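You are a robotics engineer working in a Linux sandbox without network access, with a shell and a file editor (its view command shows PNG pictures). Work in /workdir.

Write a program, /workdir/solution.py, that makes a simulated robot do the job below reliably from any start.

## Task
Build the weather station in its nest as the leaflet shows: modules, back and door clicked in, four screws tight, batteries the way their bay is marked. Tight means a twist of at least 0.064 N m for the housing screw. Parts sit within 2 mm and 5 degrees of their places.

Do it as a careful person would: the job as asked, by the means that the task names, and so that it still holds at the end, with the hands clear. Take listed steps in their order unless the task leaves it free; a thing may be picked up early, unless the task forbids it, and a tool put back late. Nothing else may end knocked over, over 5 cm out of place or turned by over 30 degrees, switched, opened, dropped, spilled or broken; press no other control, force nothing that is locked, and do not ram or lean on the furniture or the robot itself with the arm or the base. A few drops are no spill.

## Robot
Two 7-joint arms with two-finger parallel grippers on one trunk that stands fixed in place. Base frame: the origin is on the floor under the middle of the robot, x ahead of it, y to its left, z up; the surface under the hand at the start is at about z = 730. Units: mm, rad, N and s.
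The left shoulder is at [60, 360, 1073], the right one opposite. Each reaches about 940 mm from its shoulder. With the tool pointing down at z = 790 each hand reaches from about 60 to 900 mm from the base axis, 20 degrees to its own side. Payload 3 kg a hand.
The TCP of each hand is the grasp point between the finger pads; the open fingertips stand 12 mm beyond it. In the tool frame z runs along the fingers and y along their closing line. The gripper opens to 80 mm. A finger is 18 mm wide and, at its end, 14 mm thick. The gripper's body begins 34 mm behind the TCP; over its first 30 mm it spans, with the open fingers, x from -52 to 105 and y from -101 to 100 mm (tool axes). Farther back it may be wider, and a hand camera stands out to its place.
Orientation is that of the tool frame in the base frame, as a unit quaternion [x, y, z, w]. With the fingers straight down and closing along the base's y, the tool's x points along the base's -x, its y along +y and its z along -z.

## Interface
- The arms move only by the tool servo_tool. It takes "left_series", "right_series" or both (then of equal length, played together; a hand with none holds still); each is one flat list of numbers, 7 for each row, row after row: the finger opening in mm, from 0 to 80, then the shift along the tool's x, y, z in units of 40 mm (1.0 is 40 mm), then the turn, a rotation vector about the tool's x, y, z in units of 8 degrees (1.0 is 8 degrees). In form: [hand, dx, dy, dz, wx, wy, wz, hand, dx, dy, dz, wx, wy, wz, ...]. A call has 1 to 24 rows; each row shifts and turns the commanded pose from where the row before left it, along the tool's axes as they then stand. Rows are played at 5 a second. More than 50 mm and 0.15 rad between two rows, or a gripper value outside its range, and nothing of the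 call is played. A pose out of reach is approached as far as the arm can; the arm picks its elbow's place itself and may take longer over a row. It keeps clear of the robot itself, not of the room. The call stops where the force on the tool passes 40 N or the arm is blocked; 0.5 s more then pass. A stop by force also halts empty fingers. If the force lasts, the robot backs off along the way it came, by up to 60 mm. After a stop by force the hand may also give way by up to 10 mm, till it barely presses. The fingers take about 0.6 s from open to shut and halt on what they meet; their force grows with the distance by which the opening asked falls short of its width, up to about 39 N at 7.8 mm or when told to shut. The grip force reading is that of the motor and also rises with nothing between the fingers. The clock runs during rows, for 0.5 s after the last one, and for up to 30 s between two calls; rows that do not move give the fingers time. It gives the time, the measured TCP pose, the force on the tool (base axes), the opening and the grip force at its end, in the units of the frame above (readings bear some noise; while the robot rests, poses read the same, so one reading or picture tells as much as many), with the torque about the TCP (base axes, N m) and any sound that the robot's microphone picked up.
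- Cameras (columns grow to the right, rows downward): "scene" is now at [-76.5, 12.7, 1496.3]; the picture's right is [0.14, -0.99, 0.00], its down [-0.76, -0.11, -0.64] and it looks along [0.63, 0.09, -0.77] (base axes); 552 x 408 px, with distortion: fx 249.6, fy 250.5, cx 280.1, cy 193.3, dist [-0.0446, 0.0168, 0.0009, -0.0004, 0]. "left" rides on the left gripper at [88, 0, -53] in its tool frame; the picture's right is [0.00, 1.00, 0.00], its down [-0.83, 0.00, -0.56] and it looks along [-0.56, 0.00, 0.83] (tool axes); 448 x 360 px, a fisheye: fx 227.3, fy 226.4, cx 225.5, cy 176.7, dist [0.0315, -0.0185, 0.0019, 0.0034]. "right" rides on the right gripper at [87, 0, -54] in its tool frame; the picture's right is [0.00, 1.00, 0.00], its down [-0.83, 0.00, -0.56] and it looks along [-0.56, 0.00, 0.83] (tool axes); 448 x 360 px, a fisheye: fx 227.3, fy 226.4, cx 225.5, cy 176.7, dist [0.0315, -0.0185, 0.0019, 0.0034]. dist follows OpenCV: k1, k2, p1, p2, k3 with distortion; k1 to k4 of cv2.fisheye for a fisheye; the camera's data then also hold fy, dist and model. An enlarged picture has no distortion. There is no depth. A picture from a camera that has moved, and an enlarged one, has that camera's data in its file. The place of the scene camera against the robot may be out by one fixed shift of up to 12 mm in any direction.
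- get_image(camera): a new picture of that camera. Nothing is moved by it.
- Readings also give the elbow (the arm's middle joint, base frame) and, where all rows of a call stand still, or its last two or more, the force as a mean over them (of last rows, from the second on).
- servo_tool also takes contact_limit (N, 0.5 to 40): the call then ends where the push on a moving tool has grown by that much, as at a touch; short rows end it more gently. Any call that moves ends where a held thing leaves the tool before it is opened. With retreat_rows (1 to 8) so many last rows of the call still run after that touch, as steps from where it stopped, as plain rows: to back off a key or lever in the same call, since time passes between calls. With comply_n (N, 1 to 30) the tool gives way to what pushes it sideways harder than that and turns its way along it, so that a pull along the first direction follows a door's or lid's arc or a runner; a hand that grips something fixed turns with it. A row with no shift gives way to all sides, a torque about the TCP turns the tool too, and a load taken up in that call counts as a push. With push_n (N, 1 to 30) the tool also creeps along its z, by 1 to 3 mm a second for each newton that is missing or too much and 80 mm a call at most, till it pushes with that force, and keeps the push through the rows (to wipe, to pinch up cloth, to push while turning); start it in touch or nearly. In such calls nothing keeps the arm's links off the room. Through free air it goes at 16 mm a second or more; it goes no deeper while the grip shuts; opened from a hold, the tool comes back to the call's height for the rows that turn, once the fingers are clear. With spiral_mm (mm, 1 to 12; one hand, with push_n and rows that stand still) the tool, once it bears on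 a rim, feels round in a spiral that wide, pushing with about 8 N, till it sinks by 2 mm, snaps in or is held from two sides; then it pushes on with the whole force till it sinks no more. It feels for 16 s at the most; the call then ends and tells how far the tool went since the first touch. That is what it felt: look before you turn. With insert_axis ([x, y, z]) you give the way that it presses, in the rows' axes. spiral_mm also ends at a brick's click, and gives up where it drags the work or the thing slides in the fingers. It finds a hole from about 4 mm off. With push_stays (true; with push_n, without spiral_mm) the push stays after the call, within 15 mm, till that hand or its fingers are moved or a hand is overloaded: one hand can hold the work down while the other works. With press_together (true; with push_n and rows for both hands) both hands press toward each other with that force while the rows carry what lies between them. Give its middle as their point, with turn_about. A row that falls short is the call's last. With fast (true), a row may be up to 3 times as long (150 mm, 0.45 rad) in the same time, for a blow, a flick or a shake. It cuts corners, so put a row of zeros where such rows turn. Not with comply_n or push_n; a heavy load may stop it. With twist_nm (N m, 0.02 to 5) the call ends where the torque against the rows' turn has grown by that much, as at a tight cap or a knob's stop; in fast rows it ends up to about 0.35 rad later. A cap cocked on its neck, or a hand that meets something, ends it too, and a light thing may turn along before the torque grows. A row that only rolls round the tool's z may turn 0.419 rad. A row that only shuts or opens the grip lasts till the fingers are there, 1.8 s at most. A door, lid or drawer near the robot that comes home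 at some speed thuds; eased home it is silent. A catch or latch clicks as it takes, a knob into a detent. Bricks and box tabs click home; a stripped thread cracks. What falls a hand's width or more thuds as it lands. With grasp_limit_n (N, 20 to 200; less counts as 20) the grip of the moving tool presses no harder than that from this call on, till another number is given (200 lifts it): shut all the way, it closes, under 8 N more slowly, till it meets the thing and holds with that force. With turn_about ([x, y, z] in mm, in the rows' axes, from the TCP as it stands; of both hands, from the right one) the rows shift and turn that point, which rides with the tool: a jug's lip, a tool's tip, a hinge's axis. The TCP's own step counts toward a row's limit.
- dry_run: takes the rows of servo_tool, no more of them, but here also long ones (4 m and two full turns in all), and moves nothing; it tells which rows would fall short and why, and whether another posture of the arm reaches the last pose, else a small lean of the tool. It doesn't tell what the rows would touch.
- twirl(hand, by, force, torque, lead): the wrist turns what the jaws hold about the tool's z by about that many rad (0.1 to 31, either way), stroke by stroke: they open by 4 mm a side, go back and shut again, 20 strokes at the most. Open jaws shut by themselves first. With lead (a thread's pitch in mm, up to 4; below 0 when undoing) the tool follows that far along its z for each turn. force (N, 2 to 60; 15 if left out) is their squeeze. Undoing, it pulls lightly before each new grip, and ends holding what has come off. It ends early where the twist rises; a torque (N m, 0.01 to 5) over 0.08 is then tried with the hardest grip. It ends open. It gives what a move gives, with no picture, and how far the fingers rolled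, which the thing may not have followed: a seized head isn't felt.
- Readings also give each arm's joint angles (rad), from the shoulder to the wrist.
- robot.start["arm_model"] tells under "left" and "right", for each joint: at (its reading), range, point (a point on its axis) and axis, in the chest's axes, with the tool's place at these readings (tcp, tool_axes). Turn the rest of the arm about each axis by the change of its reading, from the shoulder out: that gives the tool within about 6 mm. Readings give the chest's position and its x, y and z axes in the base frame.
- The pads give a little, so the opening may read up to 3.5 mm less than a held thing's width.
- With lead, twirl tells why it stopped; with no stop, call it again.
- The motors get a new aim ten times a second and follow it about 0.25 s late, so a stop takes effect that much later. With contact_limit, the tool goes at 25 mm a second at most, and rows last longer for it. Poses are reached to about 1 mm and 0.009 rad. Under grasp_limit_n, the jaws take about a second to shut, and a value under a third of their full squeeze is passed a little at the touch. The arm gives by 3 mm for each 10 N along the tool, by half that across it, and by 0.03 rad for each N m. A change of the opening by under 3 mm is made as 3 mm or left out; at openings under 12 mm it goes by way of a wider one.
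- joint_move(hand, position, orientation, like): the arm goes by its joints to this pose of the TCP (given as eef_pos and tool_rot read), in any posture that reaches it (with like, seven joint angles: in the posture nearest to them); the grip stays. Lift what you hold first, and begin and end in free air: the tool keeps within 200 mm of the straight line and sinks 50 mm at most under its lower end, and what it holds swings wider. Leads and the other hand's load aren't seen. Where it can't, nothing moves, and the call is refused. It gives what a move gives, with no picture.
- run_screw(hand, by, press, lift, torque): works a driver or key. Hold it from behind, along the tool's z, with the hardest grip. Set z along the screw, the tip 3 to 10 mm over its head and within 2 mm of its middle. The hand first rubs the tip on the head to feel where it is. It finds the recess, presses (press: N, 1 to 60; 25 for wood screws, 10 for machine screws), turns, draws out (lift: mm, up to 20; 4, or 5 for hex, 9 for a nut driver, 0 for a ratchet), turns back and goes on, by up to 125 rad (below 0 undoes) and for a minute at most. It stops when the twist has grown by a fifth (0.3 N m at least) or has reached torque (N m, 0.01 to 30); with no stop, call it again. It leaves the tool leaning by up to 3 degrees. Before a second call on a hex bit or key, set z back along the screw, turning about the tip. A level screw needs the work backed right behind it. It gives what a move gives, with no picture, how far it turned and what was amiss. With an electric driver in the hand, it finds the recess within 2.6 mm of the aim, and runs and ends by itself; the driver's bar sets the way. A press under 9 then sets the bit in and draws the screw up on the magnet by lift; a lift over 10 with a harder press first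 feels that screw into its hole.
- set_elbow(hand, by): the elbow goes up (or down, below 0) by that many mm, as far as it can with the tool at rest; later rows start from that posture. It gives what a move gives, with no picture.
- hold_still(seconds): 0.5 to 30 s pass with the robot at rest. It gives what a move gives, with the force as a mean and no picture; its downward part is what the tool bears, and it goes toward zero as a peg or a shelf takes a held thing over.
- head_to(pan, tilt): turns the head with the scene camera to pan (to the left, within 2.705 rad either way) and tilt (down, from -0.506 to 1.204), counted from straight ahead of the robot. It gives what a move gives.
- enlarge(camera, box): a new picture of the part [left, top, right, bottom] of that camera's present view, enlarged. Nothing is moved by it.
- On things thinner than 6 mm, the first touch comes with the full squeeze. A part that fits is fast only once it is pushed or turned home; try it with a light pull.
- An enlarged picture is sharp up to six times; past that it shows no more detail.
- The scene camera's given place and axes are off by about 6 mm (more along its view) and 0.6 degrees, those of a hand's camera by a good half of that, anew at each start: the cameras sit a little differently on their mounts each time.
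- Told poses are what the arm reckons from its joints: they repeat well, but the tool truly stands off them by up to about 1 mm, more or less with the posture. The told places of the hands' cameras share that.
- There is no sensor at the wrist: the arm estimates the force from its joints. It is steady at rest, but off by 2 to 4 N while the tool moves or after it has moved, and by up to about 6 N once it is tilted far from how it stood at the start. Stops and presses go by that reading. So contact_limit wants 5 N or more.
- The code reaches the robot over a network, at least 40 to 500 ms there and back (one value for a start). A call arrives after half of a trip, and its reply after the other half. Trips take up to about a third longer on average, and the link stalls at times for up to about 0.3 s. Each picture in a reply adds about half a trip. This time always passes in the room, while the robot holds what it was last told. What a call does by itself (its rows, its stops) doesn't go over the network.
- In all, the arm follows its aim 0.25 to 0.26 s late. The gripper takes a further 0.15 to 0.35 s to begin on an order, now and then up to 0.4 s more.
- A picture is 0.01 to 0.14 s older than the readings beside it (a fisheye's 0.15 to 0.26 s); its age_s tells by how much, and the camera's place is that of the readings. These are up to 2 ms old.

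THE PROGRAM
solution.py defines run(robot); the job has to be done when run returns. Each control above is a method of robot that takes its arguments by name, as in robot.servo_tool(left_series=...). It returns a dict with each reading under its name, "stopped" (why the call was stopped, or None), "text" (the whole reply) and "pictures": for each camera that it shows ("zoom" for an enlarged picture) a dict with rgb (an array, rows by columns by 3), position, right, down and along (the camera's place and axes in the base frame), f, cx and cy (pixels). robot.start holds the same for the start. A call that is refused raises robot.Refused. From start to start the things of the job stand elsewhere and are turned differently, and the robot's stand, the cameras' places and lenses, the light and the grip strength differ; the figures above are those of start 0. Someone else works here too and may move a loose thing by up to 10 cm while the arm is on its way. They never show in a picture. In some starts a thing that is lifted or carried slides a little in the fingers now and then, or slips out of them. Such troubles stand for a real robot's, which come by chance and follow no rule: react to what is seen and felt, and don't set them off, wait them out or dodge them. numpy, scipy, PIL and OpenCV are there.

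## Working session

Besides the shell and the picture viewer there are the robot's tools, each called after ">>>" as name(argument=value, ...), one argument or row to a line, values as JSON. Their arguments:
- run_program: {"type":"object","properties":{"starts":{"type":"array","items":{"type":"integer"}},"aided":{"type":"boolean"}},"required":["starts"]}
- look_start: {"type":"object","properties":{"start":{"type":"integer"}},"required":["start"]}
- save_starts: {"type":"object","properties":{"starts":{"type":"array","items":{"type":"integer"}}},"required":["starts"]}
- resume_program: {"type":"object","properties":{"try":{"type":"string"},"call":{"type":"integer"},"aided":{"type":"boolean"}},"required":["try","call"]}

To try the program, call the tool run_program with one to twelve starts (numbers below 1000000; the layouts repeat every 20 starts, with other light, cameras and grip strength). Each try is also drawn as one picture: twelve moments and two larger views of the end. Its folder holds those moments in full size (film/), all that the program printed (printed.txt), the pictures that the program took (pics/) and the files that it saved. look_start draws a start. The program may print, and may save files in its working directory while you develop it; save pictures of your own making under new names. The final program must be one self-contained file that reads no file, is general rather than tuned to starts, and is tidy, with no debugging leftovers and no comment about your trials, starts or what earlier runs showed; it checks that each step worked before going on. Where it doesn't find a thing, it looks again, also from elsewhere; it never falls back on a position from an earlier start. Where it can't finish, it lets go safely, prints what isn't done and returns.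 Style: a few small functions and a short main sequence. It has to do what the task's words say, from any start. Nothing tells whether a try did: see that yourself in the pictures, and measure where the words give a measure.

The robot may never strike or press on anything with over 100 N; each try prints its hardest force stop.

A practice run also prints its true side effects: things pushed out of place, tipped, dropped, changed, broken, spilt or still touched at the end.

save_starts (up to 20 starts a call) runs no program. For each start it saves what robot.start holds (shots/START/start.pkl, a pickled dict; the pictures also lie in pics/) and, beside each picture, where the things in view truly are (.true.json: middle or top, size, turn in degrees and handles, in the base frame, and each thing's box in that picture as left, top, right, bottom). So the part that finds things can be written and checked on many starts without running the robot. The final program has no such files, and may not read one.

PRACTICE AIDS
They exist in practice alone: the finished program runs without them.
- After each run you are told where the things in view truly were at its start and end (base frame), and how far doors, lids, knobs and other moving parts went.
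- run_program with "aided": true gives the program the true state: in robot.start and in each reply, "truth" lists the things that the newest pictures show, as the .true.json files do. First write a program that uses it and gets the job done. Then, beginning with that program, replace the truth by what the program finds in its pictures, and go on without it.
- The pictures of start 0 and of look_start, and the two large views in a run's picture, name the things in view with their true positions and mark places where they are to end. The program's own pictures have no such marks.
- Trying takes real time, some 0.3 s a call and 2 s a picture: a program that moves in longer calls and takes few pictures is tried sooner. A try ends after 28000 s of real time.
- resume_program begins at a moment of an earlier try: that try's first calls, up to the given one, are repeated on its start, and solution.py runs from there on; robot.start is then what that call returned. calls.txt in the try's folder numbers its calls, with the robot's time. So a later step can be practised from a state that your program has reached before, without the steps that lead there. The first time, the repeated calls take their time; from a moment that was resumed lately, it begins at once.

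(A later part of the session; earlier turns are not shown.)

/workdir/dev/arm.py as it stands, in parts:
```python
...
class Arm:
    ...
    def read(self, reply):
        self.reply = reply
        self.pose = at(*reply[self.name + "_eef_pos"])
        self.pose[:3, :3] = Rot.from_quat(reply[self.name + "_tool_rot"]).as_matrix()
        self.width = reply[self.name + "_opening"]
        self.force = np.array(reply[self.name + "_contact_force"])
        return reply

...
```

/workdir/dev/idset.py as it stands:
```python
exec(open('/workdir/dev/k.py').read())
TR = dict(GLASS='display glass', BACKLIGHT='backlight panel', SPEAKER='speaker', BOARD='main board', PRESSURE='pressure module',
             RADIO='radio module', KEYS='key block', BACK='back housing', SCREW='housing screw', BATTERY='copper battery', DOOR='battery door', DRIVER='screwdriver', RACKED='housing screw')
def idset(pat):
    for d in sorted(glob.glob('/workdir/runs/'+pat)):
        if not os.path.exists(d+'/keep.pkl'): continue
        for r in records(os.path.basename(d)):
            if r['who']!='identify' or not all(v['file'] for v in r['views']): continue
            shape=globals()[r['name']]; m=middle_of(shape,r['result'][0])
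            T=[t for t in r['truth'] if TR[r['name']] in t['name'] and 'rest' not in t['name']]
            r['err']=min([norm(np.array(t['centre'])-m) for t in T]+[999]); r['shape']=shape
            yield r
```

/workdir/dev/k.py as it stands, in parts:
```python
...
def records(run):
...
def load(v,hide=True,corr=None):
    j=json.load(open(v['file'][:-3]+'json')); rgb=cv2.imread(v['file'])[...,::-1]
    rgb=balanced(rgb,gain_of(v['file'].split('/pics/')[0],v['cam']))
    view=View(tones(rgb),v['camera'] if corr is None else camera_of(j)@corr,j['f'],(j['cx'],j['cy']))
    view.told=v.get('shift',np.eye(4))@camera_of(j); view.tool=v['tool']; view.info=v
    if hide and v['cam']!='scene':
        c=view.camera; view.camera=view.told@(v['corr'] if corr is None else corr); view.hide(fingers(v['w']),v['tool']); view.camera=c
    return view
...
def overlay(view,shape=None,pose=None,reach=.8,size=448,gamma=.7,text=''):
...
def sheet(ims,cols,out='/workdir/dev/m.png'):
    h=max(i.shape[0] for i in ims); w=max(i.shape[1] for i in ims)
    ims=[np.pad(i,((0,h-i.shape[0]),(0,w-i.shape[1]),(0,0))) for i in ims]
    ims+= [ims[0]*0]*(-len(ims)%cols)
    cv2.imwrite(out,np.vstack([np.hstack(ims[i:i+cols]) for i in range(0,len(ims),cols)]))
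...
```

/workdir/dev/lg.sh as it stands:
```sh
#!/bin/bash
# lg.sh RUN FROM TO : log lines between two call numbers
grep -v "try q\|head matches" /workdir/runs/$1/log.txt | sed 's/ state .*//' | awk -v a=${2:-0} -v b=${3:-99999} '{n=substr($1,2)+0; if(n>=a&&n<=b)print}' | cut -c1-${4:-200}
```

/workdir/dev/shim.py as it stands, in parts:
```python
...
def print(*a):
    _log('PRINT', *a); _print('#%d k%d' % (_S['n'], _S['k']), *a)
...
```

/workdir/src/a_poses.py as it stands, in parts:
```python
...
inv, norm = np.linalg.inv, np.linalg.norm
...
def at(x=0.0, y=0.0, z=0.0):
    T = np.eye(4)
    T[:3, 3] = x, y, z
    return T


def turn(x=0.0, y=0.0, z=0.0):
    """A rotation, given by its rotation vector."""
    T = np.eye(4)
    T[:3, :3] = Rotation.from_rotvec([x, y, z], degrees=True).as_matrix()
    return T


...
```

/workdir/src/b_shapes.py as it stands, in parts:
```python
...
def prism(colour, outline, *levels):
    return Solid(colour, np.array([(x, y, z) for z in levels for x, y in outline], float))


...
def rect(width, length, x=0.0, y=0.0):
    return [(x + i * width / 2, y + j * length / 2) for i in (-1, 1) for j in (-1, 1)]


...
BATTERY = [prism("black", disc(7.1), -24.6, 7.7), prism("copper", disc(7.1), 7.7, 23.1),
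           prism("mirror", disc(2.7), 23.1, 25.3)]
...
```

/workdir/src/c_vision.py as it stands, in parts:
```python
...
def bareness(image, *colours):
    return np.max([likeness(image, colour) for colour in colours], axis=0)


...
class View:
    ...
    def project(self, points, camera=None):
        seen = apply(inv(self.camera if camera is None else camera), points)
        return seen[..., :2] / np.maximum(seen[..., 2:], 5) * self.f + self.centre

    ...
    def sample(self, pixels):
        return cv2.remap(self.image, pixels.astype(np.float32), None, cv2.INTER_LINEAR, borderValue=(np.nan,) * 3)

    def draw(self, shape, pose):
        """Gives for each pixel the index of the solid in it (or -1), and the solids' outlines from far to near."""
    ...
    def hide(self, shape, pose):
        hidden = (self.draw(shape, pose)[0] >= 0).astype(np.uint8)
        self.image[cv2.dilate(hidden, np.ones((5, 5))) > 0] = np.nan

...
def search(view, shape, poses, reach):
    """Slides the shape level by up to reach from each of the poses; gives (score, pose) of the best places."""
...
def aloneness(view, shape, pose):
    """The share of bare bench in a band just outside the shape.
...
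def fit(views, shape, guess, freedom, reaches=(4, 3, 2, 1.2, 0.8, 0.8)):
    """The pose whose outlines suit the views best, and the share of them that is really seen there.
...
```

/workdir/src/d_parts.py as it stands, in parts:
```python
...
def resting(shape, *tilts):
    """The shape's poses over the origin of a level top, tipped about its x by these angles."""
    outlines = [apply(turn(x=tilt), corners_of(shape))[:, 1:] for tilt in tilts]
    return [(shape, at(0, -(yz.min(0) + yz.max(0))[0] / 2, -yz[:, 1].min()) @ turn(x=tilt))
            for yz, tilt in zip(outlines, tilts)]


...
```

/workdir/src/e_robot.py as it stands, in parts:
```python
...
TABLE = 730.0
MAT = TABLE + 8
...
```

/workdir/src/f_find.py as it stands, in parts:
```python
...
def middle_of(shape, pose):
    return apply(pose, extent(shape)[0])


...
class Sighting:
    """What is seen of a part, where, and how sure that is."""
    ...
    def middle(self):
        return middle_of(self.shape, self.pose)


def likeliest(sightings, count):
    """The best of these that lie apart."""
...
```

```bash
cd /workdir && dev/lg.sh 058_start331 1150 1360 230; sed -n 1318,1336p runs/058_start331/calls.txt | cut -c1-200
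```

```text
#1159 1581s   lower left left -0.1 err [ 1.  -0.1 -0.1] [-0.1 -0.2 -0.2] [518.7 167.1 765.8] lean[-0.1 -0.2] yaw-62 F [-0.2, 0.3, -0.6]
#1160 1582s   gripped left screw fit w 5.9 slip [ 0.7  0.  -0.1] [0.  0.2 0. ]
#1162 1584s   fit check_load SCREW q0.67 moved [-0.1 -0.5 -0.3] [ 0.3 -0.5  0. ]
#1162 1584s     slip [ 0.7 -0.5 -0.3] [ 0.3 -0.3  0. ] w 5.9 TRUE d=[-0.4 -0.6 -0.1] yaw-90.0 tilt3
#1164 1586s   fit check_load SCREW q0.39 moved [-0.  -0.5 -0.3] [0.2 0.1 0. ]
#1164 1586s     slip [ 0.6 -0.5 -0.4] [0.2 0.3 0. ] w 5.9 TRUE d=[-0.4  0.3  0.8] yaw-103.0 tilt3
#1172 1594s   lower left left 1.7 err [-0.5  0.   1.7] [-0.  -0.   0.3] [636.4 178.5 796. ] lean[-0.2 -0.3] yaw-90 F [0.1, 0.4, 0.7]
#1206 1671s     joint_move left  [378.7, 519.9, 949.8] F [0.2, 0.0, 1.0] T [0.09, 0.25, -0.02] 
#1208 1675s   hand matches 0.27[467. -14.] 0.11[495.  89.] 0.09[467. -48.] 0.08[505.  75.]
#1216 1686s   identify right DRIVER s0.00 q0.76 [ 466.3 -110.7  744.4] lean[-87.    0.8] yaw-169.8 TRUE d=[-0.8  0.6 -3.3] yaw-90.0 tilt0
#1216 1686s   identify right DRIVER s0.27 q0.76 [ 466.3 -110.7  744.4] lean[-87.    0.8] yaw-170.8 TRUE d=[-0.8  0.6 -3.3] yaw-90.0 tilt0
#1216 1686s  TAKE screwdriver pass right pitch 0 placer left twist 2 stretch 478 open 39
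#1225 1698s   fit take DRIVER q0.75 moved [ 0.4 -0.  -0.5] [0.7 1.1 0.3] [ 467.2 -110.7  742.6] lean[-86.3   0.4] yaw-169.5 TRUE d=[-0.4  0.6 -3.8] yaw-90.0 tilt0
#1240 1713s   lower right left 0.4 err [ 0.4 -0.1  0.4] [-0.  -0.   0.2] [465.9  15.  751.4] lean[0. 0.] yaw91 F [-1.4, -0.3, 1.5]
#1241 1715s   gripped right screwdriver pass w 27.1 slip [-0.1  0.   0.4] [-0.  -0.3  0. ]
#1243 1716s   fit check_load DRIVER q0.78 moved [-0.2 -0.2 -0.1] [-0.   0.8  0.5]
#1243 1716s     slip [-0.2 -0.5  0.6] [-0.   0.5  0.5] w 27.1 TRUE d=[ 0.3  0.2 -3.4] yaw-90.0 tilt7
#1254 1734s   lower left left 0.3 err [ 0.1 -0.   0.3] [-0.3 -0.1  0.3] [517.9 -14.7 979.1] lean[ 3.2 -0.1] yaw-90 F [0.2, -0.1, -0.8]
#1255 1735s   gripped left screwdriver fit w 31.7 slip [0.2 0.  0.4] [0.  0.2 0. ]
#1259 1744s   POSTURE right [ 378.9 -519.5  949.6] lean[ 0.2 -0.2] yaw30 [-2.803, 0.559, 2.257, 2.794, -0.592, 0.817, -0.559] [-35.0, -461.2, 1369.0]
#1260 1749s     joint_move right  [378.7, -519.5, 949.0] F [-2.0, -0.4, 1.0] T [-0.01, -0.29, 0.01] 
#1263 1752s   fit check_load DRIVER q0.65 moved [-0.5  0.3 -0.7] [-0.5  0.7 -0.1]
#1263 1752s     slip [-1.1 -0.3 -0.3] [-0.5  0.9 -0.1] w 31.7 TRUE d=[-2.4  2.9  0.5] yaw-45.0 tilt87
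#1267 1756s   fit locate BACK q0.71 moved [-0.6 -0.2  0.3] [ 0.1  0.1 -0. ] [617.   73.1 756.3] lean[0.2 0. ] yaw-0.6 TRUE d=[-1.   0.1  0.3] yaw-90.0 tilt0
#1269 1758s   lower left left 0.1 err [ 0.  -0.1  0.1] [-0.1  0.1  0.2] [587.9 -24.7 965.2] lean[-0.1  0.1] yaw-54 F [0.5, 0.1, -1.4]
#1270 1818s     run_screw left  [588.7, -23.6, 959.5] F [0.1, -1.2, 1.3] T [0.14, 0.22, -0.01] turned: 7.679 | stopped: the twist has grown
#1270 1818s   DROVE [-28. -96.] aside (0, 0) tip in tool axes [-0.3 -0.8 -1.7] the twist has grown true [589.0, -23.0, 777.0]
#1274 1824s   fit check_load DRIVER q0.64 moved [-0.   0.2  1.9] [-0.4  1.2 -0.1]
#1274 1824s     slip [-1.2 -0.2  2.3] [-0.4  1.4 -0.1] w 31.5 TRUE d=[-2.7  3.7  0.5] yaw-53.0 tilt88
#1278 1829s   fit locate BACK q0.85 moved [-0.5 -0.1  0.3] [0.1 0.  0.1] [616.4  73.  756.6] lean[0.3 0. ] yaw-0.5 TRUE d=[-0.5 -0.   0.6] yaw-91.0 tilt0
#1280 1831s   lower left left -0.2 err [-1.1 -0.7 -0.2] [ 0.2 -0.2 -0.2] [643.5 -26.9 967.6] lean[ 0.2 -0.2] yaw-54 F [0.8, 0.1, -1.0]
#1281 1883s     run_screw left  [644.3, -25.5, 963.5] F [0.3, 0.0, 0.2] T [-0.05, 0.11, -0.09] turned: 7.732 | stopped: the twist has grown
#1281 1883s   DROVE [ 28. -96.] aside (0, 0) tip in tool axes [ 0.9  1.7 -3. ] the twist has grown true [644.0, -23.0, 777.0]
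#1285 1887s   fit check_load DRIVER q0.62 moved [0.5 0.2 4.9] [-0.3  0.9  0. ]
#1285 1887s     slip [-0.3 -0.1  5.3] [-0.3  1.1  0. ] w 31.2 TRUE d=[-4.   2.6  1.9] yaw-40.0 tilt87
#1289 1892s   fit locate BACK q0.66 moved [ 0.9  1.2 -1.3] [0.  0.1 0.5] [617.3  74.2 755.3] lean[0.4 0.2] yaw-0.0 TRUE d=[-0.6  0.2 -0.7] yaw-90.0 tilt0
#1291 1894s   lower left left 0.1 err [ 0.2 -0.8  0.1] [ 0.1 -0.1 -0. ] [601.5 176.9 971. ] lean[ 0.1 -0.1] yaw-36 F [0.5, -0.7, -1.5]
#1292 1969s     run_screw left  [597.8, 179.5, 971.3] F [1.1, -1.2, -0.7] T [0.27, 0.08, -0.09] turned: 3.508
#1292 1969s   DROVE [-18. 106.] aside (0, 0) tip in tool axes [ 1.  -0.5 -7.7] None true [600.0, 180.0, 777.0]
#1296 1975s   fit check_load DRIVER q0.58 moved [1.2 0.1 7. ] [-0.2  1.7 -0. ]
#1296 1975s     slip [-0.4 -0.1  7.4] [-0.2  1.8 -0. ] w 31.2 TRUE d=[-3.4  2.   2.5] yaw-39.0 tilt89
#1300 1980s   fit locate BACK q0.65 moved [-0.1 -0.4  0.5] [0.1 0.1 0.2] [617.3  73.8 755.8] lean[0.5 0.3] yaw0.1 TRUE d=[-0.7  0.8 -0.2] yaw-90.0 tilt0
#1302 1982s   lower left left 0.1 err [-1.  -0.5  0.1] [ 0.  -0.3  0.1] [601.8 175.8 973.7] lean[ 0.  -0.3] yaw-36 F [1.2, -0.3, -1.0]
#1303 2012s     run_screw left  [599.7, 177.5, 965.7] F [2.3, -0.3, 0.6] T [0.16, 0.09, 0.02] turned: 3.124 | stopped: the twist has grown
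#1303 2012s   DROVE [-18. 106.] aside (0, 0) tip in tool axes [-1.  -0.8  0.6] the twist has grown true [600.0, 179.0, 777.0]
#1307 2015s   fit check_load DRIVER q0.58 moved [1.2 0.1 7.3] [-0.1  2.1 -0. ]
#1307 2015s     slip [-0.9 -0.   7.7] [-0.1  2.3 -0. ] w 31.2 TRUE d=[-3.6  2.1  1.2] yaw-32.0 tilt88
#1311 2020s   fit locate BACK q0.71 moved [-0.4 -0.2 -0.1] [-0.  -0.  -0.2] [616.8  73.6 755.6] lean[0.4 0.3] yaw-0.1 TRUE d=[-1.1  0.5 -0.4] yaw-90.0 tilt0
#1313 2023s   lower left left 0.2 err [ 0.9 -0.7  0.2] [ 0.1  0.2 -0.1] [640.3 175.1 973.7] lean[0.1 0.2] yaw-36 F [-0.3, -0.2, -0.4]
#1314 2072s     run_screw left  [635.1, 178.7, 965.6] F [0.5, -0.2, 1.3] T [0.12, 0.19, -0.06] turned: 9.006 | stopped: the twist has grown
#1314 2072s   DROVE [ 18. 106.] aside (0, 0) tip in tool axes [-1.4 -3.7  0.7] the twist has grown true [636.0, 179.0, 777.0]
#1316 2073s   fit check_load DRIVER q0.67 moved [2.  0.3 8.6] [-0.3  2.9 -0. ]
#1316 2073s     slip [-1.  -0.1  9. ] [-0.3  3.1 -0. ] w 31.2 TRUE d=[0.6 2.2 0.5] yaw-103.0 tilt87
#1327 2090s   lower right left -0.4 err [ 0.1  0.4 -0. ] [-0.   0.2  0.4] [517.5 -11.7 929.8] lean[90.1  0.6] yaw90 F [-2.6, 0.3, 1.4]
#1328 2092s   gripped right screwdriver pass w 27.1 slip [ 0.   0.  -0.4] [-0.   0.1  0. ]
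#1334 2108s     servo_tool right  [467.1, 15.7, 808.5] F [-0.8, -1.6, 0.8] T [0.21, -0.1, 0.0] stopped in row 15 (right hand): the held thing left the tool; the commanded pose is now the measured one
#1334 2108s PRINT Trying again: the right hand was stopped: stopped in row 15 (right hand): the held thing left the tool; the commanded pose is now the measured one.
#1335 2109s     servo_tool right  [467.7, 14.8, 808.4] F [-0.5, -1.1, 1.2] T [0.17, -0.08, 0.0] heard: thud
#1337 2112s   hand matches 0.11[561.  30.] 0.09[579.  33.] 0.08[542. -97.] 0.07[538. -84.]
#1345 2125s   identify right DRIVER s0.11 q0.08 [550.4 127.6 751.1] lean[81.7 11.4] yaw12.8 
#1358 2149s   hand matches 0.10[625.  55.] 0.09[653.  32.] 0.09[639.  32.] 0.08[779. -44.]
1318 2076.9 s servo_tool
1319 2078.2 s servo_tool
1320 2083.4 s servo_tool
1321 2084.3 s servo_tool
1322 2085.3 s servo_tool
1323 2086.3 s servo_tool
1324 2087.3 s servo_tool
1325 2088.2 s servo_tool
1326 2089.2 s servo_tool
1327 2090.3 s servo_tool
1328 2091.5 s servo_tool
1329 2092.7 s servo_tool
1330 2093.7 s servo_tool
1331 2095.1 s servo_tool
1332 2099.0 s servo_tool
1333 2104.4 s servo_tool
1334 2107.7 s servo_tool
1335 2108.9 s servo_tool
1336 2112.3 s servo_tool
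```

View /workdir/runs/058_start331/film.png

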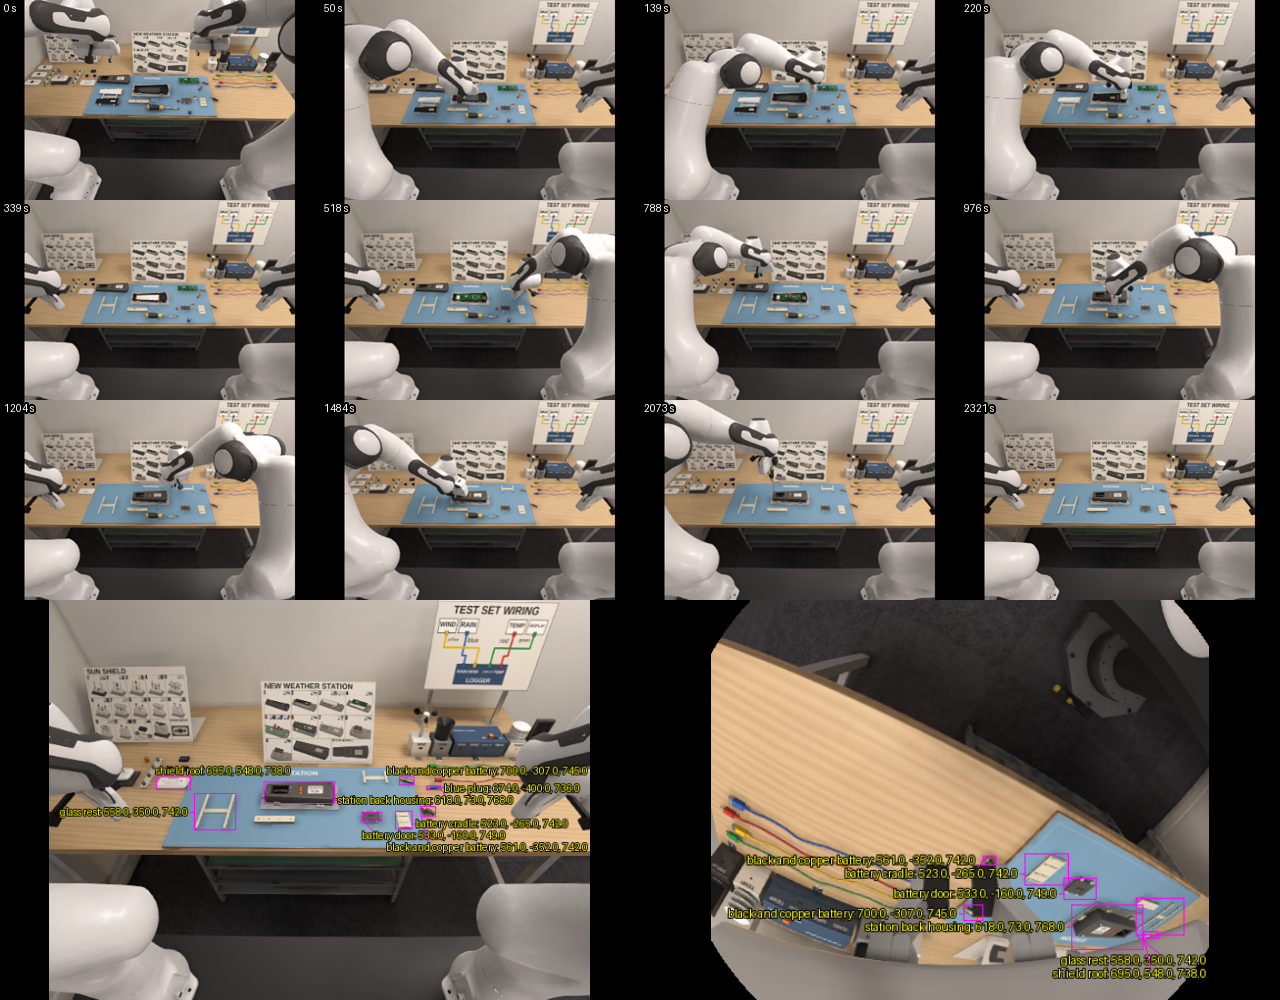

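```bash
cd /workdir && cat dev/pic.py && cat > dev/t10.py <<'E'
exec(open('/workdir/dev/k.py').read())
R=records('058_start314'); ims=[]
for r in R:
    if r['who']=='matches' and r['n'] in (1276,1337,1373,1383): ims.append(overlay(load(r['views'][0]),size=500,text=str(r['n'])))
    if r['who']=='matches' and 1324<r['n']<1336 and r['result']: print(r['n'],r['guess'],[(round(s,2),middle_of(BATTERY,p).round()) for s,p in r['result'][:2]])
sheet(ims,2)
E
python3 dev/t10.py
```

```text
import sys,glob,os,cv2,numpy as np
run=sys.argv[1]
calls=[int(l.split()[0]) for l in open(f'/workdir/runs/{run}/calls.txt') if 'enlarge' in l]
pics=sorted(glob.glob(f'/workdir/runs/{run}/pics/*_zoom.png'),key=lambda p:int(os.path.basename(p).split('_')[0]))
m=dict(zip(calls,pics)); ims=[]
for a in sys.argv[2:]:
    n=min(m,key=lambda c:abs(c-int(a))); print(n,m[n]); im=cv2.imread(m[n]); ims.append(cv2.resize(im,None,fx=560/im.shape[0],fy=560/im.shape[0],interpolation=cv2.INTER_CUBIC))
cv2.imwrite('/workdir/dev/m.png',np.hstack(ims))
1326 [array([458.63,  24.41, 738.06])] [(np.float64(0.14), array([389.,  19., 745.])), (np.float64(0.12), array([390., -33., 745.]))]
1327 [array([678.63,  25.23, 737.39])] [(np.float64(0.08), array([791.,  32., 745.])), (np.float64(0.07), array([743., 129., 745.]))]
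1328 [array([ 459.44, -195.58,  737.13])] [(np.float64(0.2), array([ 363., -280.,  745.])), (np.float64(0.05), array([ 459., -230.,  745.]))]
1329 [array([ 679.44, -194.77,  736.46])] [(np.float64(0.13), array([ 775., -149.,  745.])), (np.float64(0.0), array([565., -85., 745.]))]
1330 [array([457.82, 244.41, 738.99])] [(np.float64(0.05), array([550., 130., 745.])), (np.float64(0.02), array([343., 358., 745.]))]
1331 [array([677.81, 245.23, 738.32])] [(np.float64(0.11), array([747., 255., 745.])), (np.float64(0.07), array([747., 131., 745.]))]
1332 [array([ 460.25, -415.58,  736.2 ])] [(np.float64(0.1), array([ 356., -374.,  745.])), (np.float64(0.05), array([ 356., -301.,  745.]))]
1333 [array([ 680.25, -414.76,  735.53])] [(np.float64(0.07), array([ 765., -523.,  745.])), (np.float64(0.06), array([ 789., -493.,  745.]))]
1334 [array([457.  , 464.41, 739.92])] [(np.float64(0.05), array([343., 499., 745.])), (np.float64(0.05), array([343., 467., 745.]))]
1335 [array([677.  , 465.22, 739.25])] [(np.float64(0.19), array([763., 508., 745.])), (np.float64(0.18), array([718., 459., 745.]))]
```

View /workdir/dev/m.png

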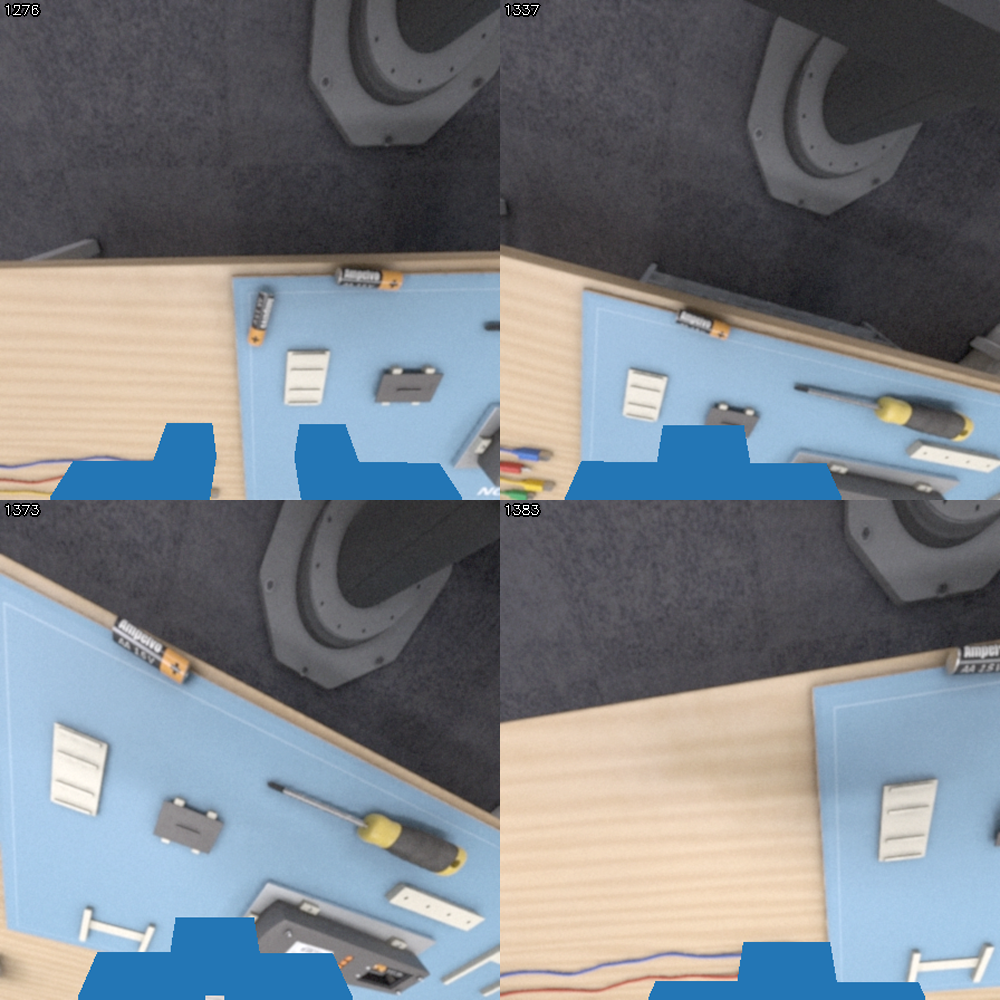

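```bash
cd /workdir && cat > dev/t10.py <<'E'
exec(open('/workdir/dev/k.py').read())
R=records('058_start314'); ims=[]
station=[r for r in R if r['who']=='locate'][-1]['result'][0]@at(z=-11); print(station[:3,3])
rest=resting(BATTERY,90)[0][1]
for r in R:
    if r['who']=='matches' and r['n'] in (1276,1337,1373):
      for masked in (0,1):
        view=load(r['views'][0])
        if masked: view.hide([prism('',rect(150,2000,-213-75),-15)],station)
        m=[Sighting(BATTERY,p,s) for place in r['guess'] for s,p in search(view,BATTERY,[at(*place[:2],MAT)@turn(z=y)@rest for y in range(0,360,10)],42)]
        L=likeliest(m,99)
        for k,s in enumerate(L):
            if norm(s.middle[:2]-(370,-275))<25 or k==0:
                p,q=fit([view],s.shape,s.pose,np.array([3,3,3,4,4,6]),(3,2,1.2,.8))
                print(r['n'],masked,'rank',k,len(L),'raw %.2f alone %.2f fit %.2f'%(s.score,aloneness(view,BATTERY,s.pose),q),s.middle)
        ims.append(overlay(view,BATTERY,L[0].pose,size=400))
sheet(ims,4)
E
python3 dev/t10.py; for r in runs/05[78]_*; do echo $r $(grep -c joint_move $r/log.txt) $(grep "DROVE\|joint_move\|gripped.*screwdriver" $r/log.txt | sed -n '/DROVE/,$p' | grep -v DROVE | awk '{print $3=="gripped"? $4"-"$6 : "JM-"$4}' | head -8); done
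```

```text
[568.65  24.79 744.72]
1276 0 rank 0 13 raw 0.45 alone 0.86 fit 0.67 [ 403.65 -363.    745.1 ]
1276 0 rank 1 13 raw 0.36 alone 0.21 fit 0.24 [ 355.49 -258.24  745.1 ]
1276 0 rank 2 13 raw 0.36 alone 0.37 fit 0.64 [ 369.46 -277.11  745.1 ]
1276 1 rank 0 7 raw 0.45 alone 0.86 fit 0.67 [ 403.65 -363.    745.1 ]
1276 1 rank 1 7 raw 0.38 alone 0.37 fit 0.57 [ 369.46 -277.11  745.1 ]
1276 1 rank 4 7 raw 0.18 alone 0.28 fit 0.40 [ 356.67 -271.21  745.1 ]
1337 0 rank 0 8 raw 0.34 alone 0.18 fit 0.24 [ 355.68 -260.43  745.1 ]
1337 1 rank 0 8 raw 0.37 alone 0.39 fit 0.29 [ 366.29 -275.76  745.1 ]
1373 0 rank 0 10 raw 0.44 alone 0.15 fit 0.24 [ 355.86 -261.43  745.1 ]
1373 1 rank 0 8 raw 0.38 alone 0.53 fit 0.84 [ 370.01 -275.58  745.1 ]
runs/057_start300 9 right-pass JM-right
runs/057_start301 8 right-pass right-pass left-fit right-pass JM-right
runs/057_start302 1
runs/057_start303 5 right-pass JM-right
runs/057_start304 12 right-pass JM-right left-pass right-fit JM-left left-pass JM-left
runs/057_start305 6 right-pass JM-right left-pass right-fit JM-left left-pass
runs/057_start306 11 right-pass JM-right JM-right
runs/057_start307 8 right-pass JM-right
runs/057_start308 10 right-pass JM-right left-pass right-fit JM-left left-pass JM-left JM-left
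runs/057_start309 5 right-pass
runs/057_start310 5 right-pass JM-right
runs/057_start311 7 right-pass JM-right
runs/058_start312 10 right-pass JM-right JM-right
runs/058_start313 6 right-pass JM-left
runs/058_start314 7 right-pass
runs/058_start315 9 right-pass JM-right
runs/058_start316 9 right-pass JM-right
runs/058_start317 9 right-pass JM-left
runs/058_start318 6 right-pass JM-left JM-left
runs/058_start319 9 right-pass JM-left
runs/058_start322 9 right-pass
runs/058_start324 11 right-pass left-pass right-fit left-pass JM-right
runs/058_start325 4 right-pass left-pass right-fit JM-left left-pass
runs/058_start331 9 right-pass JM-left
```

View /workdir/dev/m.png

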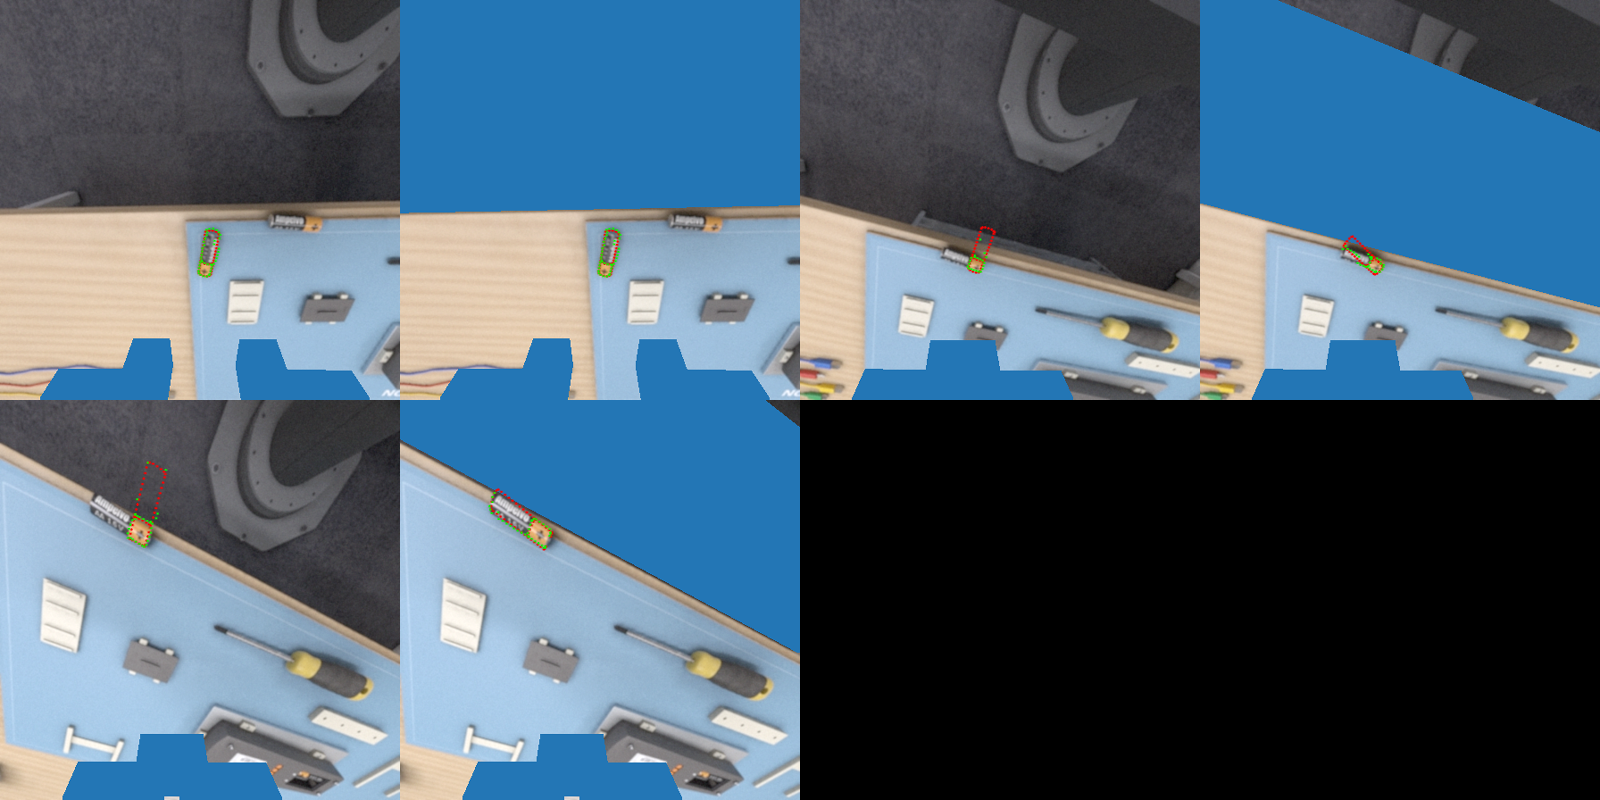

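```bash
cd /workdir && cat > dev/t11.py <<'E'
exec(open('/workdir/dev/k.py').read())
for d in sorted(glob.glob('/workdir/runs/05[78]*')):
    run=os.path.basename(d); R=records(run); out=[]
    station=[r for r in R if r['who']=='locate' and r['name']=='FRONT'][0]['result'][0]
    for r in [r for r in R if r['who']=='matches' and r['views'][0]['cam']!='scene'][:14]:
        v=load(r['views'][0]); xs=np.arange(-260,-170,.5)
        for y in (-300,-200,-100,0,100,200,300):
            pts=np.c_[station[0,3]+xs,np.full(len(xs),station[1,3]+y),np.full(len(xs),TABLE)]
            if v.camera[0,3]<pts[-1,0]-40: continue
            L=v.sample(v.project(pts)[None])[0,:,0]
            if np.isfinite(L).all() and L[:20].mean()<-.8: out.append(xs[np.argmax(L>-.65)])
    print(run,station[:2,3].round(),len(out),np.percentile(out,[10,50,90]) if out else '')
E
python3 dev/t11.py; dev/lg.sh 058_start316 0 60 250; sed -n 30,44p runs/058_start316/calls.txt; dev/lg.sh 058_start324 985 1075 200;  dev/lg.sh 058_start331 470 545 200
```

```text
057_start300 [568.  75.] 10 [-207.5 -207.  -206.5]
057_start301 [618.  76.] 18 [-208.   -207.75 -207.35]
057_start302 [518.  25.] 49 [-208.  -207.5 -207. ]
057_start303 [618. -75.] 6 [-208.25 -207.75 -207.25]
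057_start304 [669. -24.] 8 [-208.5  -207.75 -207.  ]
057_start305 [668. -75.] 6 [-208.  -207.5 -207. ]
057_start306 [618. -25.] 10 [-207.55 -207.5  -207.  ]
057_start307 [617.  75.] 8 [-208.  -207.5 -207. ]
057_start308 [668. -75.] 11 [-207.5 -207.5 -207. ]
057_start309 [569. -75.] 21 [-208.  -207.5 -207. ]
057_start310 [618. -75.] 15 [-208.  -208.  -207.2]
057_start311 [618.  75.] 8 [-208.  -208.  -207.5]
058_start312 [518.  25.] 9 [-208. -207. -207.]
058_start313 [568. 125.] 10 [-208.  -207.5 -207.5]
058_start314 [568.  24.] 18 [-208.  -207.5 -207.5]
058_start315 [668.  25.] 8 [-208.  -207.5 -207.2]
058_start316 [568. -25.] 12 [-208.   -207.75 -207.5 ]
058_start317 [618. 124.] 11 [-208.  -207.5 -207. ]
058_start318 [668. 125.] 12 [-207.5 -207.5 -207. ]
058_start319 [618. -25.] 10 [-208. -207. -207.]
058_start322 [518.  25.] 8 [-208.   -207.75 -207.5 ]
058_start324 [668. -24.] 9 [-208.  -207.5 -207.4]
058_start325 [668. -75.] 17 [-208.5 -208.  -207.5]
058_start331 [618.  75.] 8 [-208.15 -208.   -207.5 ]
#1 1s     head_to right  [568.0, -318.9, 986.6] F [0.0, 0.0, 0.1] T [0.02, 0.02, -0.02] 
#34 47s calibrate [-0.8 -0.8 -1.5] [-0.01, -0.14, 0.0] [568.1 -25.  745. ] lean[-0. -0.] yaw0.0 TRUE d=[ 0.1 -0.  -0. ] yaw-90.0 tilt0
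#34 47s   fit get_bearings FRONT q0.78 moved [-0.  0.  0.] [-0. -0.  0.] [568.1 -25.  745. ] lean[-0. -0.] yaw0.0 TRUE d=[0.1 0.  1.5] yaw-90.0 tilt0
#41 61s     servo_tool left  [519.7, 14.6, 758.9] F [-0.8, 0.2, 1.6] T [0.23, -0.05, 0.19] stops so far: 1, the hardest at 40 N | stopped in row 2 (left hand): the force on the tool passed its limit at 40 N (the readings are from after the stop); the
#41 61s PRINT Trying again: the left hand was stopped: stopped in row 2 (left hand): the force on the tool passed its limit at 40 N (the readings are from after the stop); the commanded pose is now the measured one.
30 42.1 s enlarge
31 44.7 s servo_tool
32 44.9 s enlarge
33 46.9 s servo_tool
34 47.1 s enlarge
35 49.5 s servo_tool
36 55.0 s servo_tool
37 56.3 s servo_tool
38 57.4 s servo_tool
39 58.6 s servo_tool
40 59.7 s servo_tool
41 60.8 s servo_tool
42 63.8 s servo_tool
43 92.1 s servo_tool
44 92.3 s enlarge
#985 1536s   hand matches 0.09[ 714. -279.] 0.09[ 742. -338.] 0.08[ 797. -257.] 0.08[ 733. -259.]
#987 1541s   hand matches 0.11[ 645. -136.] 0.10[795. -82.] 0.09[681. -82.] 0.09[ 634. -132.]
#991 1547s   identify right SCREW s0.11 q0.08 [ 632.9 -133.8  739.7] lean[24.9 76.1] yaw71.9 TRUE d=[  0.4 -15.2 -35.9] yaw-58.0 tilt0
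#991 1547s   identify right SCREW s0.09 q0.06 [ 643.5 -137.2  739.7] lean[-25. -76.] yaw-108.2 TRUE d=[ -4.  -13.8 -35.9] yaw-58.0 tilt0
#995 1552s   identify right SCREW s0.10 q0.56 [799.3 -81.  739.7] lean[ -5.8 -79.8] yaw-94.1 
#997 1559s  TAKE screw shift right pitch 0 placer None twist 10 stretch 704 open 25
#1002 1568s   fit take SCREW q0.19 moved [ 1.2 -1.5 -0. ] [ 0.  -0.   1.4] [800.5 -82.3 739.7] lean[ -3.7 -79.9] yaw-92.7 
#1002 1568s PRINT Trying again: the screw is no longer where it was.
#1002 1568s MOUNT 10 screw
#1004 1573s   hand matches 0.11[797. -81.] 0.10[801. -55.] 0.09[791. -26.] 0.09[784.  24.]
#1008 1578s   identify right SCREW s0.00 q0.62 [799.6 -81.2 739.7] lean[ -7.2 -79.7] yaw-95.2 
#1008 1578s   identify right SCREW s0.11 q0.66 [799.6 -81.2 739.7] lean[ -7.3 -79.7] yaw-95.2 
#1010 1584s  TAKE screw shift right pitch 0 placer None twist 9 stretch 705 open 25
#1015 1593s   fit take SCREW q0.24 moved [ 0.8 -0.9 -0. ] [ 0.  -0.   2.1] [800.4 -81.8 739.7] lean[ -4.3 -79.9] yaw-93.1 
#1015 1593s PRINT Trying again: the screw is no longer where it was.
#1015 1593s MOUNT 10 screw
#1017 1598s   hand matches 0.11[797. -81.] 0.09[791. -26.] 0.09[785.  24.] 0.08[801. -28.]
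#1021 1603s   identify right SCREW s0.00 q0.61 [799.6 -81.2 739.7] lean[ -7.  -79.7] yaw-95.0 
#1021 1603s   identify right SCREW s0.11 q0.59 [799.6 -81.1 739.7] lean[ -6.3 -79.7] yaw-94.5 
#1023 1610s  TAKE screw shift right pitch 0 placer None twist 9 stretch 705 open 25
#1028 1619s   fit take SCREW q0.21 moved [ 0.9 -0.6 -0. ] [ 0.  -0.   2.3] [800.5 -81.5 739.7] lean[ -3.9 -79.9] yaw-92.8 
#1028 1619s PRINT Trying again: the screw is no longer where it was.
#1028 1619s MOUNT 10 screw
#1030 1623s   hand matches 0.12[797. -81.] 0.11[791. -26.] 0.10[785.  24.] 0.09[790.  -5.]
#1034 1629s   identify right SCREW s0.00 q0.67 [799.3 -81.2 739.7] lean[ -7.4 -79.7] yaw-95.3 
#1034 1629s   identify right SCREW s0.12 q0.74 [799.3 -81.2 739.7] lean[ -7.6 -79.7] yaw-95.5 
#1036 1635s  TAKE screw shift right pitch 0 placer None twist 9 stretch 704 open 25
#1041 1644s   fit take SCREW q0.20 moved [ 1.1 -1.1 -0. ] [ 0.  -0.   1.1] [800.4 -82.2 739.7] lean[ -6.1 -79.8] yaw-94.4 
#1041 1644s PRINT Trying again: the screw is no longer where it was.
#1041 1644s MOUNT 10 screw
#1043 1648s   hand matches 0.11[791.   7.] 0.10[784.  24.] 0.08[797. -81.] 0.08[791. -26.]
#1047 1654s   identify right SCREW s0.11 q0.44 [799.1   8.5 739.7] lean[ -2.7 -79.9] yaw-91.9 
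#1047 1654s   identify right SCREW s0.06 q0.22 [799.9  -4.7 739.7] lean[-79.1 -12.2] yaw-171.2 
#1060 1678s   hand matches 0.10[ 742. -338.] 0.09[ 718. -272.] 0.08[ 742. -258.] 0.07[ 776. -265.]
#1062 1683s   hand matches 0.10[681. -82.] 0.09[783. -55.] 0.09[661. -76.] 0.08[799. -54.]
#1066 1689s   identify right RACKED s0.10 q0.16 [679.8 -82.7 742. ] lean[0. 0.] yaw-0.6 TRUE d=[-16.2  38.3 -23.5] yaw-55.0 tilt0
#1068 1697s     joint_move right  [377.9, -520.6, 948.0] F [-0.6, -0.4, 0.6] T [-0.06, -0.11, 0.07] 
#1070 1700s   hand matches 0.09[597. 283.] 0.09[537. 292.] 0.06[528. 298.] 0.06[615. 285.]
#1073 1709s   hand matches 0.31[554. -55.] 0.25[556. -32.] 0.08[555. -63.] 0.04[643.  55.]
#477 552s   hand matches 0.37[ 443. -173.] 0.13[537. -99.] 0.09[467. -81.] 0.07[ 546. -144.]
#481 556s   identify right RADIO s0.37 q0.92 [ 442.2 -173.1  738.9] lean[0.1 1.2] yaw159.0 TRUE d=[-0.6 -0.1  0.9] yaw69.0 tilt0
#486 567s   fit locate BOARD q0.73 moved [-0.3  0.1  0. ] [-0.1 -0.   0. ] [616.8  71.4 757.5] lean[-0.2  0. ] yaw-0.1 TRUE d=[-0.2  0.4  0.2] yaw-90.0 tilt0
#486 567s  TAKE radio module fit left pitch 0 placer left twist 12 stretch 579 open 40
#492 577s   fit take RADIO q0.48 moved [ 0.3  0.  -0.6] [ 0.3 -1.2 -0.3] [ 442.7 -173.   738.3] lean[0.5 0. ] yaw158.7 TRUE d=[-66.3  45.9   0.3] yaw70.0 tilt0
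#504 590s   lower left left 0.3 err [-0.1 -0.5  0.3] [0.1 0.1 0.1] [ 442.6 -173.5  755.7] lean[0.1 0.1] yaw-111 F [1.0, -0.6, 0.4]
#506 593s PRINT Trying again: the radio module was not gripped.
#507 594s MOUNT 5 radio module
#511 603s   hand matches 0.51[ 509. -220.] 0.09[537. -99.] 0.08[467. -80.] 0.07[468. -59.]
#515 608s   identify right RADIO s0.51 q0.91 [ 508.8 -219.5  738.3] lean[0.  0.7] yaw159.6 TRUE d=[-0.1 -0.5  0.3] yaw70.0 tilt0
#520 619s   fit locate BOARD q0.78 moved [-0.  -0.1  0.3] [-0.1 -0.  -0.1] [616.8  71.2 757.7] lean[-0.3  0. ] yaw-0.2 TRUE d=[-0.2  0.3  0.5] yaw-90.0 tilt0
#520 619s  TAKE radio module fit left pitch 0 placer left twist 13 stretch 654 open 40
#526 629s   fit take RADIO q0.99 moved [-0.   0.   0.3] [ 0.4 -0.7 -0.1] [ 508.9 -219.4  738.6] lean[ 0.5 -0. ] yaw159.6 TRUE d=[-0.1 -0.4  0.6] yaw70.0 tilt0
#538 642s   lower left left 0.4 err [-0.4 -0.3  0.4] [ 0.1 -0.1 -0.2] [ 508.5 -219.7  756.1] lean[ 0.1 -0.1] yaw-111 F [1.1, -0.6, -0.1]
#539 643s   gripped left radio module fit w 29.0 slip [0.5 0.  0.4] [0.  0.3 0. ]
#541 644s   fit check_load RADIO q0.96 moved [-0.1 -0.   0.2] [-0.  -0.4  0.1]
#541 644s     slip [ 0.4 -0.   0.7] [-0.  -0.1  0.1] w 29.0 TRUE d=[ 0.1 -0.2 -0. ] yaw70.0 tilt0
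#544 651s   fit check_load RADIO q0.92 moved [ 0.2 -0.1  0.1] [ 0. -0. -0.]
#544 651s     slip [ 0.6 -0.1  0.5] [ 0.   0.3 -0. ] w 29.0 TRUE d=[-0.5 -0.9  0.1] yaw-105.0 tilt0
```

```bash
cd /workdir && cat > dev/t12.py <<'E'
exec(open('/workdir/dev/idset.py').read())
P=lambda a:np.percentile(a,[0,5,10,25,50,90,100]).round(2)
G={}
for r in idset('05[3-8]*'):
    if r['name'] not in ('SCREW','RACKED'): continue
    k=(r['run'],r['n'])
    if k not in G or r['result'][1]>G[k]['result'][1]: G[k]=r
out=[]; ims=[]
for r in G.values():
    if r['result'][1]<.33: continue
    views=[load(v) for v in r['views']]; px=np.vstack([v.image[v.draw(r['shape'],r['result'][0])[0]>=0] for v in views]); px=px[np.isfinite(px[:,0])]
    if not len(px): continue
    w=np.mean(bareness(px,'white','cream')>.3); out.append((r['name'],r['err'],r['result'][1],w,np.median(px[:,0]),np.std(px[:,0])))
    if r['err']>9:
        print(r['run'],r['n'],np.round(out[-1][1:],2)); ims.append(overlay(views[-1],r['shape'],r['result'][0],size=224,text='%s %d %.2f'%(r['run'][-3:],r['n'],r['result'][1])))
for name in ('SCREW','RACKED'):
    S=np.array([o[1:] for o in out if o[0]==name and o[1]<5]); print(name,len(S),'score',P(S[:,1]),'white',P(S[:,2]),'L',P(S[:,3]),'sd',P(S[:,4]))
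sheet(ims[-24:],8)
E
python3 dev/t12.py
```

```text
053_start210 621 [999.     0.38   0.42  -0.37   0.17]
053_start210 629 [999.     0.34   0.53  -0.21   0.17]
053_start210 643 [15.4   0.38  0.25 -0.76  0.23]
053_start210 650 [999.     0.43   0.16  -0.7    0.29]
053_start210 672 [999.     0.37   0.2   -0.6    0.25]
053_start210 676 [999.     0.41   0.12  -0.69   0.22]
053_start210 680 [999.     0.47   0.    -0.74   0.19]
053_start210 703 [999.     0.35   0.32  -0.55   0.23]
053_start210 750 [999.     0.33   0.43  -0.33   0.17]
053_start210 754 [999.     0.34   0.52  -0.21   0.17]
053_start210 761 [999.     0.4    0.21  -0.61   0.26]
053_start210 779 [999.     0.42   0.    -0.79   0.21]
053_start210 783 [999.     0.37   0.23  -0.47   0.2 ]
057_start300 1025 [144.85   0.34   0.72  -0.25   0.24]
057_start305 1315 [999.     0.33   0.19  -0.7    0.38]
057_start307 1196 [89.73  0.39  0.06 -0.45  0.21]
058_start322 1254 [81.01  0.37  0.49 -0.36  0.35]
058_start324 995 [999.     0.56   0.75  -0.15   0.13]
058_start324 1008 [999.     0.66   0.78  -0.11   0.12]
058_start324 1021 [999.     0.61   0.78  -0.13   0.13]
058_start324 1034 [999.     0.74   0.78  -0.13   0.12]
058_start324 1047 [999.     0.44   0.6   -0.31   0.19]
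SCREW 208 score [0.37 0.57 0.62 0.77 0.98 1.24 1.4 ] white [0.03 0.06 0.07 0.09 0.12 0.23 0.4 ] L [-0.88 -0.82 -0.8  -0.76 -0.69 -0.51 -0.41] sd [0.2  0.22 0.23 0.25 0.27 0.31 0.35]
RACKED 47 score [0.66 0.69 0.73 0.88 0.95 1.11 1.25] white [0.01 0.02 0.03 0.06 0.09 0.25 0.54] L [-0.75 -0.68 -0.66 -0.61 -0.56 -0.45 -0.31] sd [0.19 0.2  0.21 0.23 0.24 0.28 0.3 ]
```

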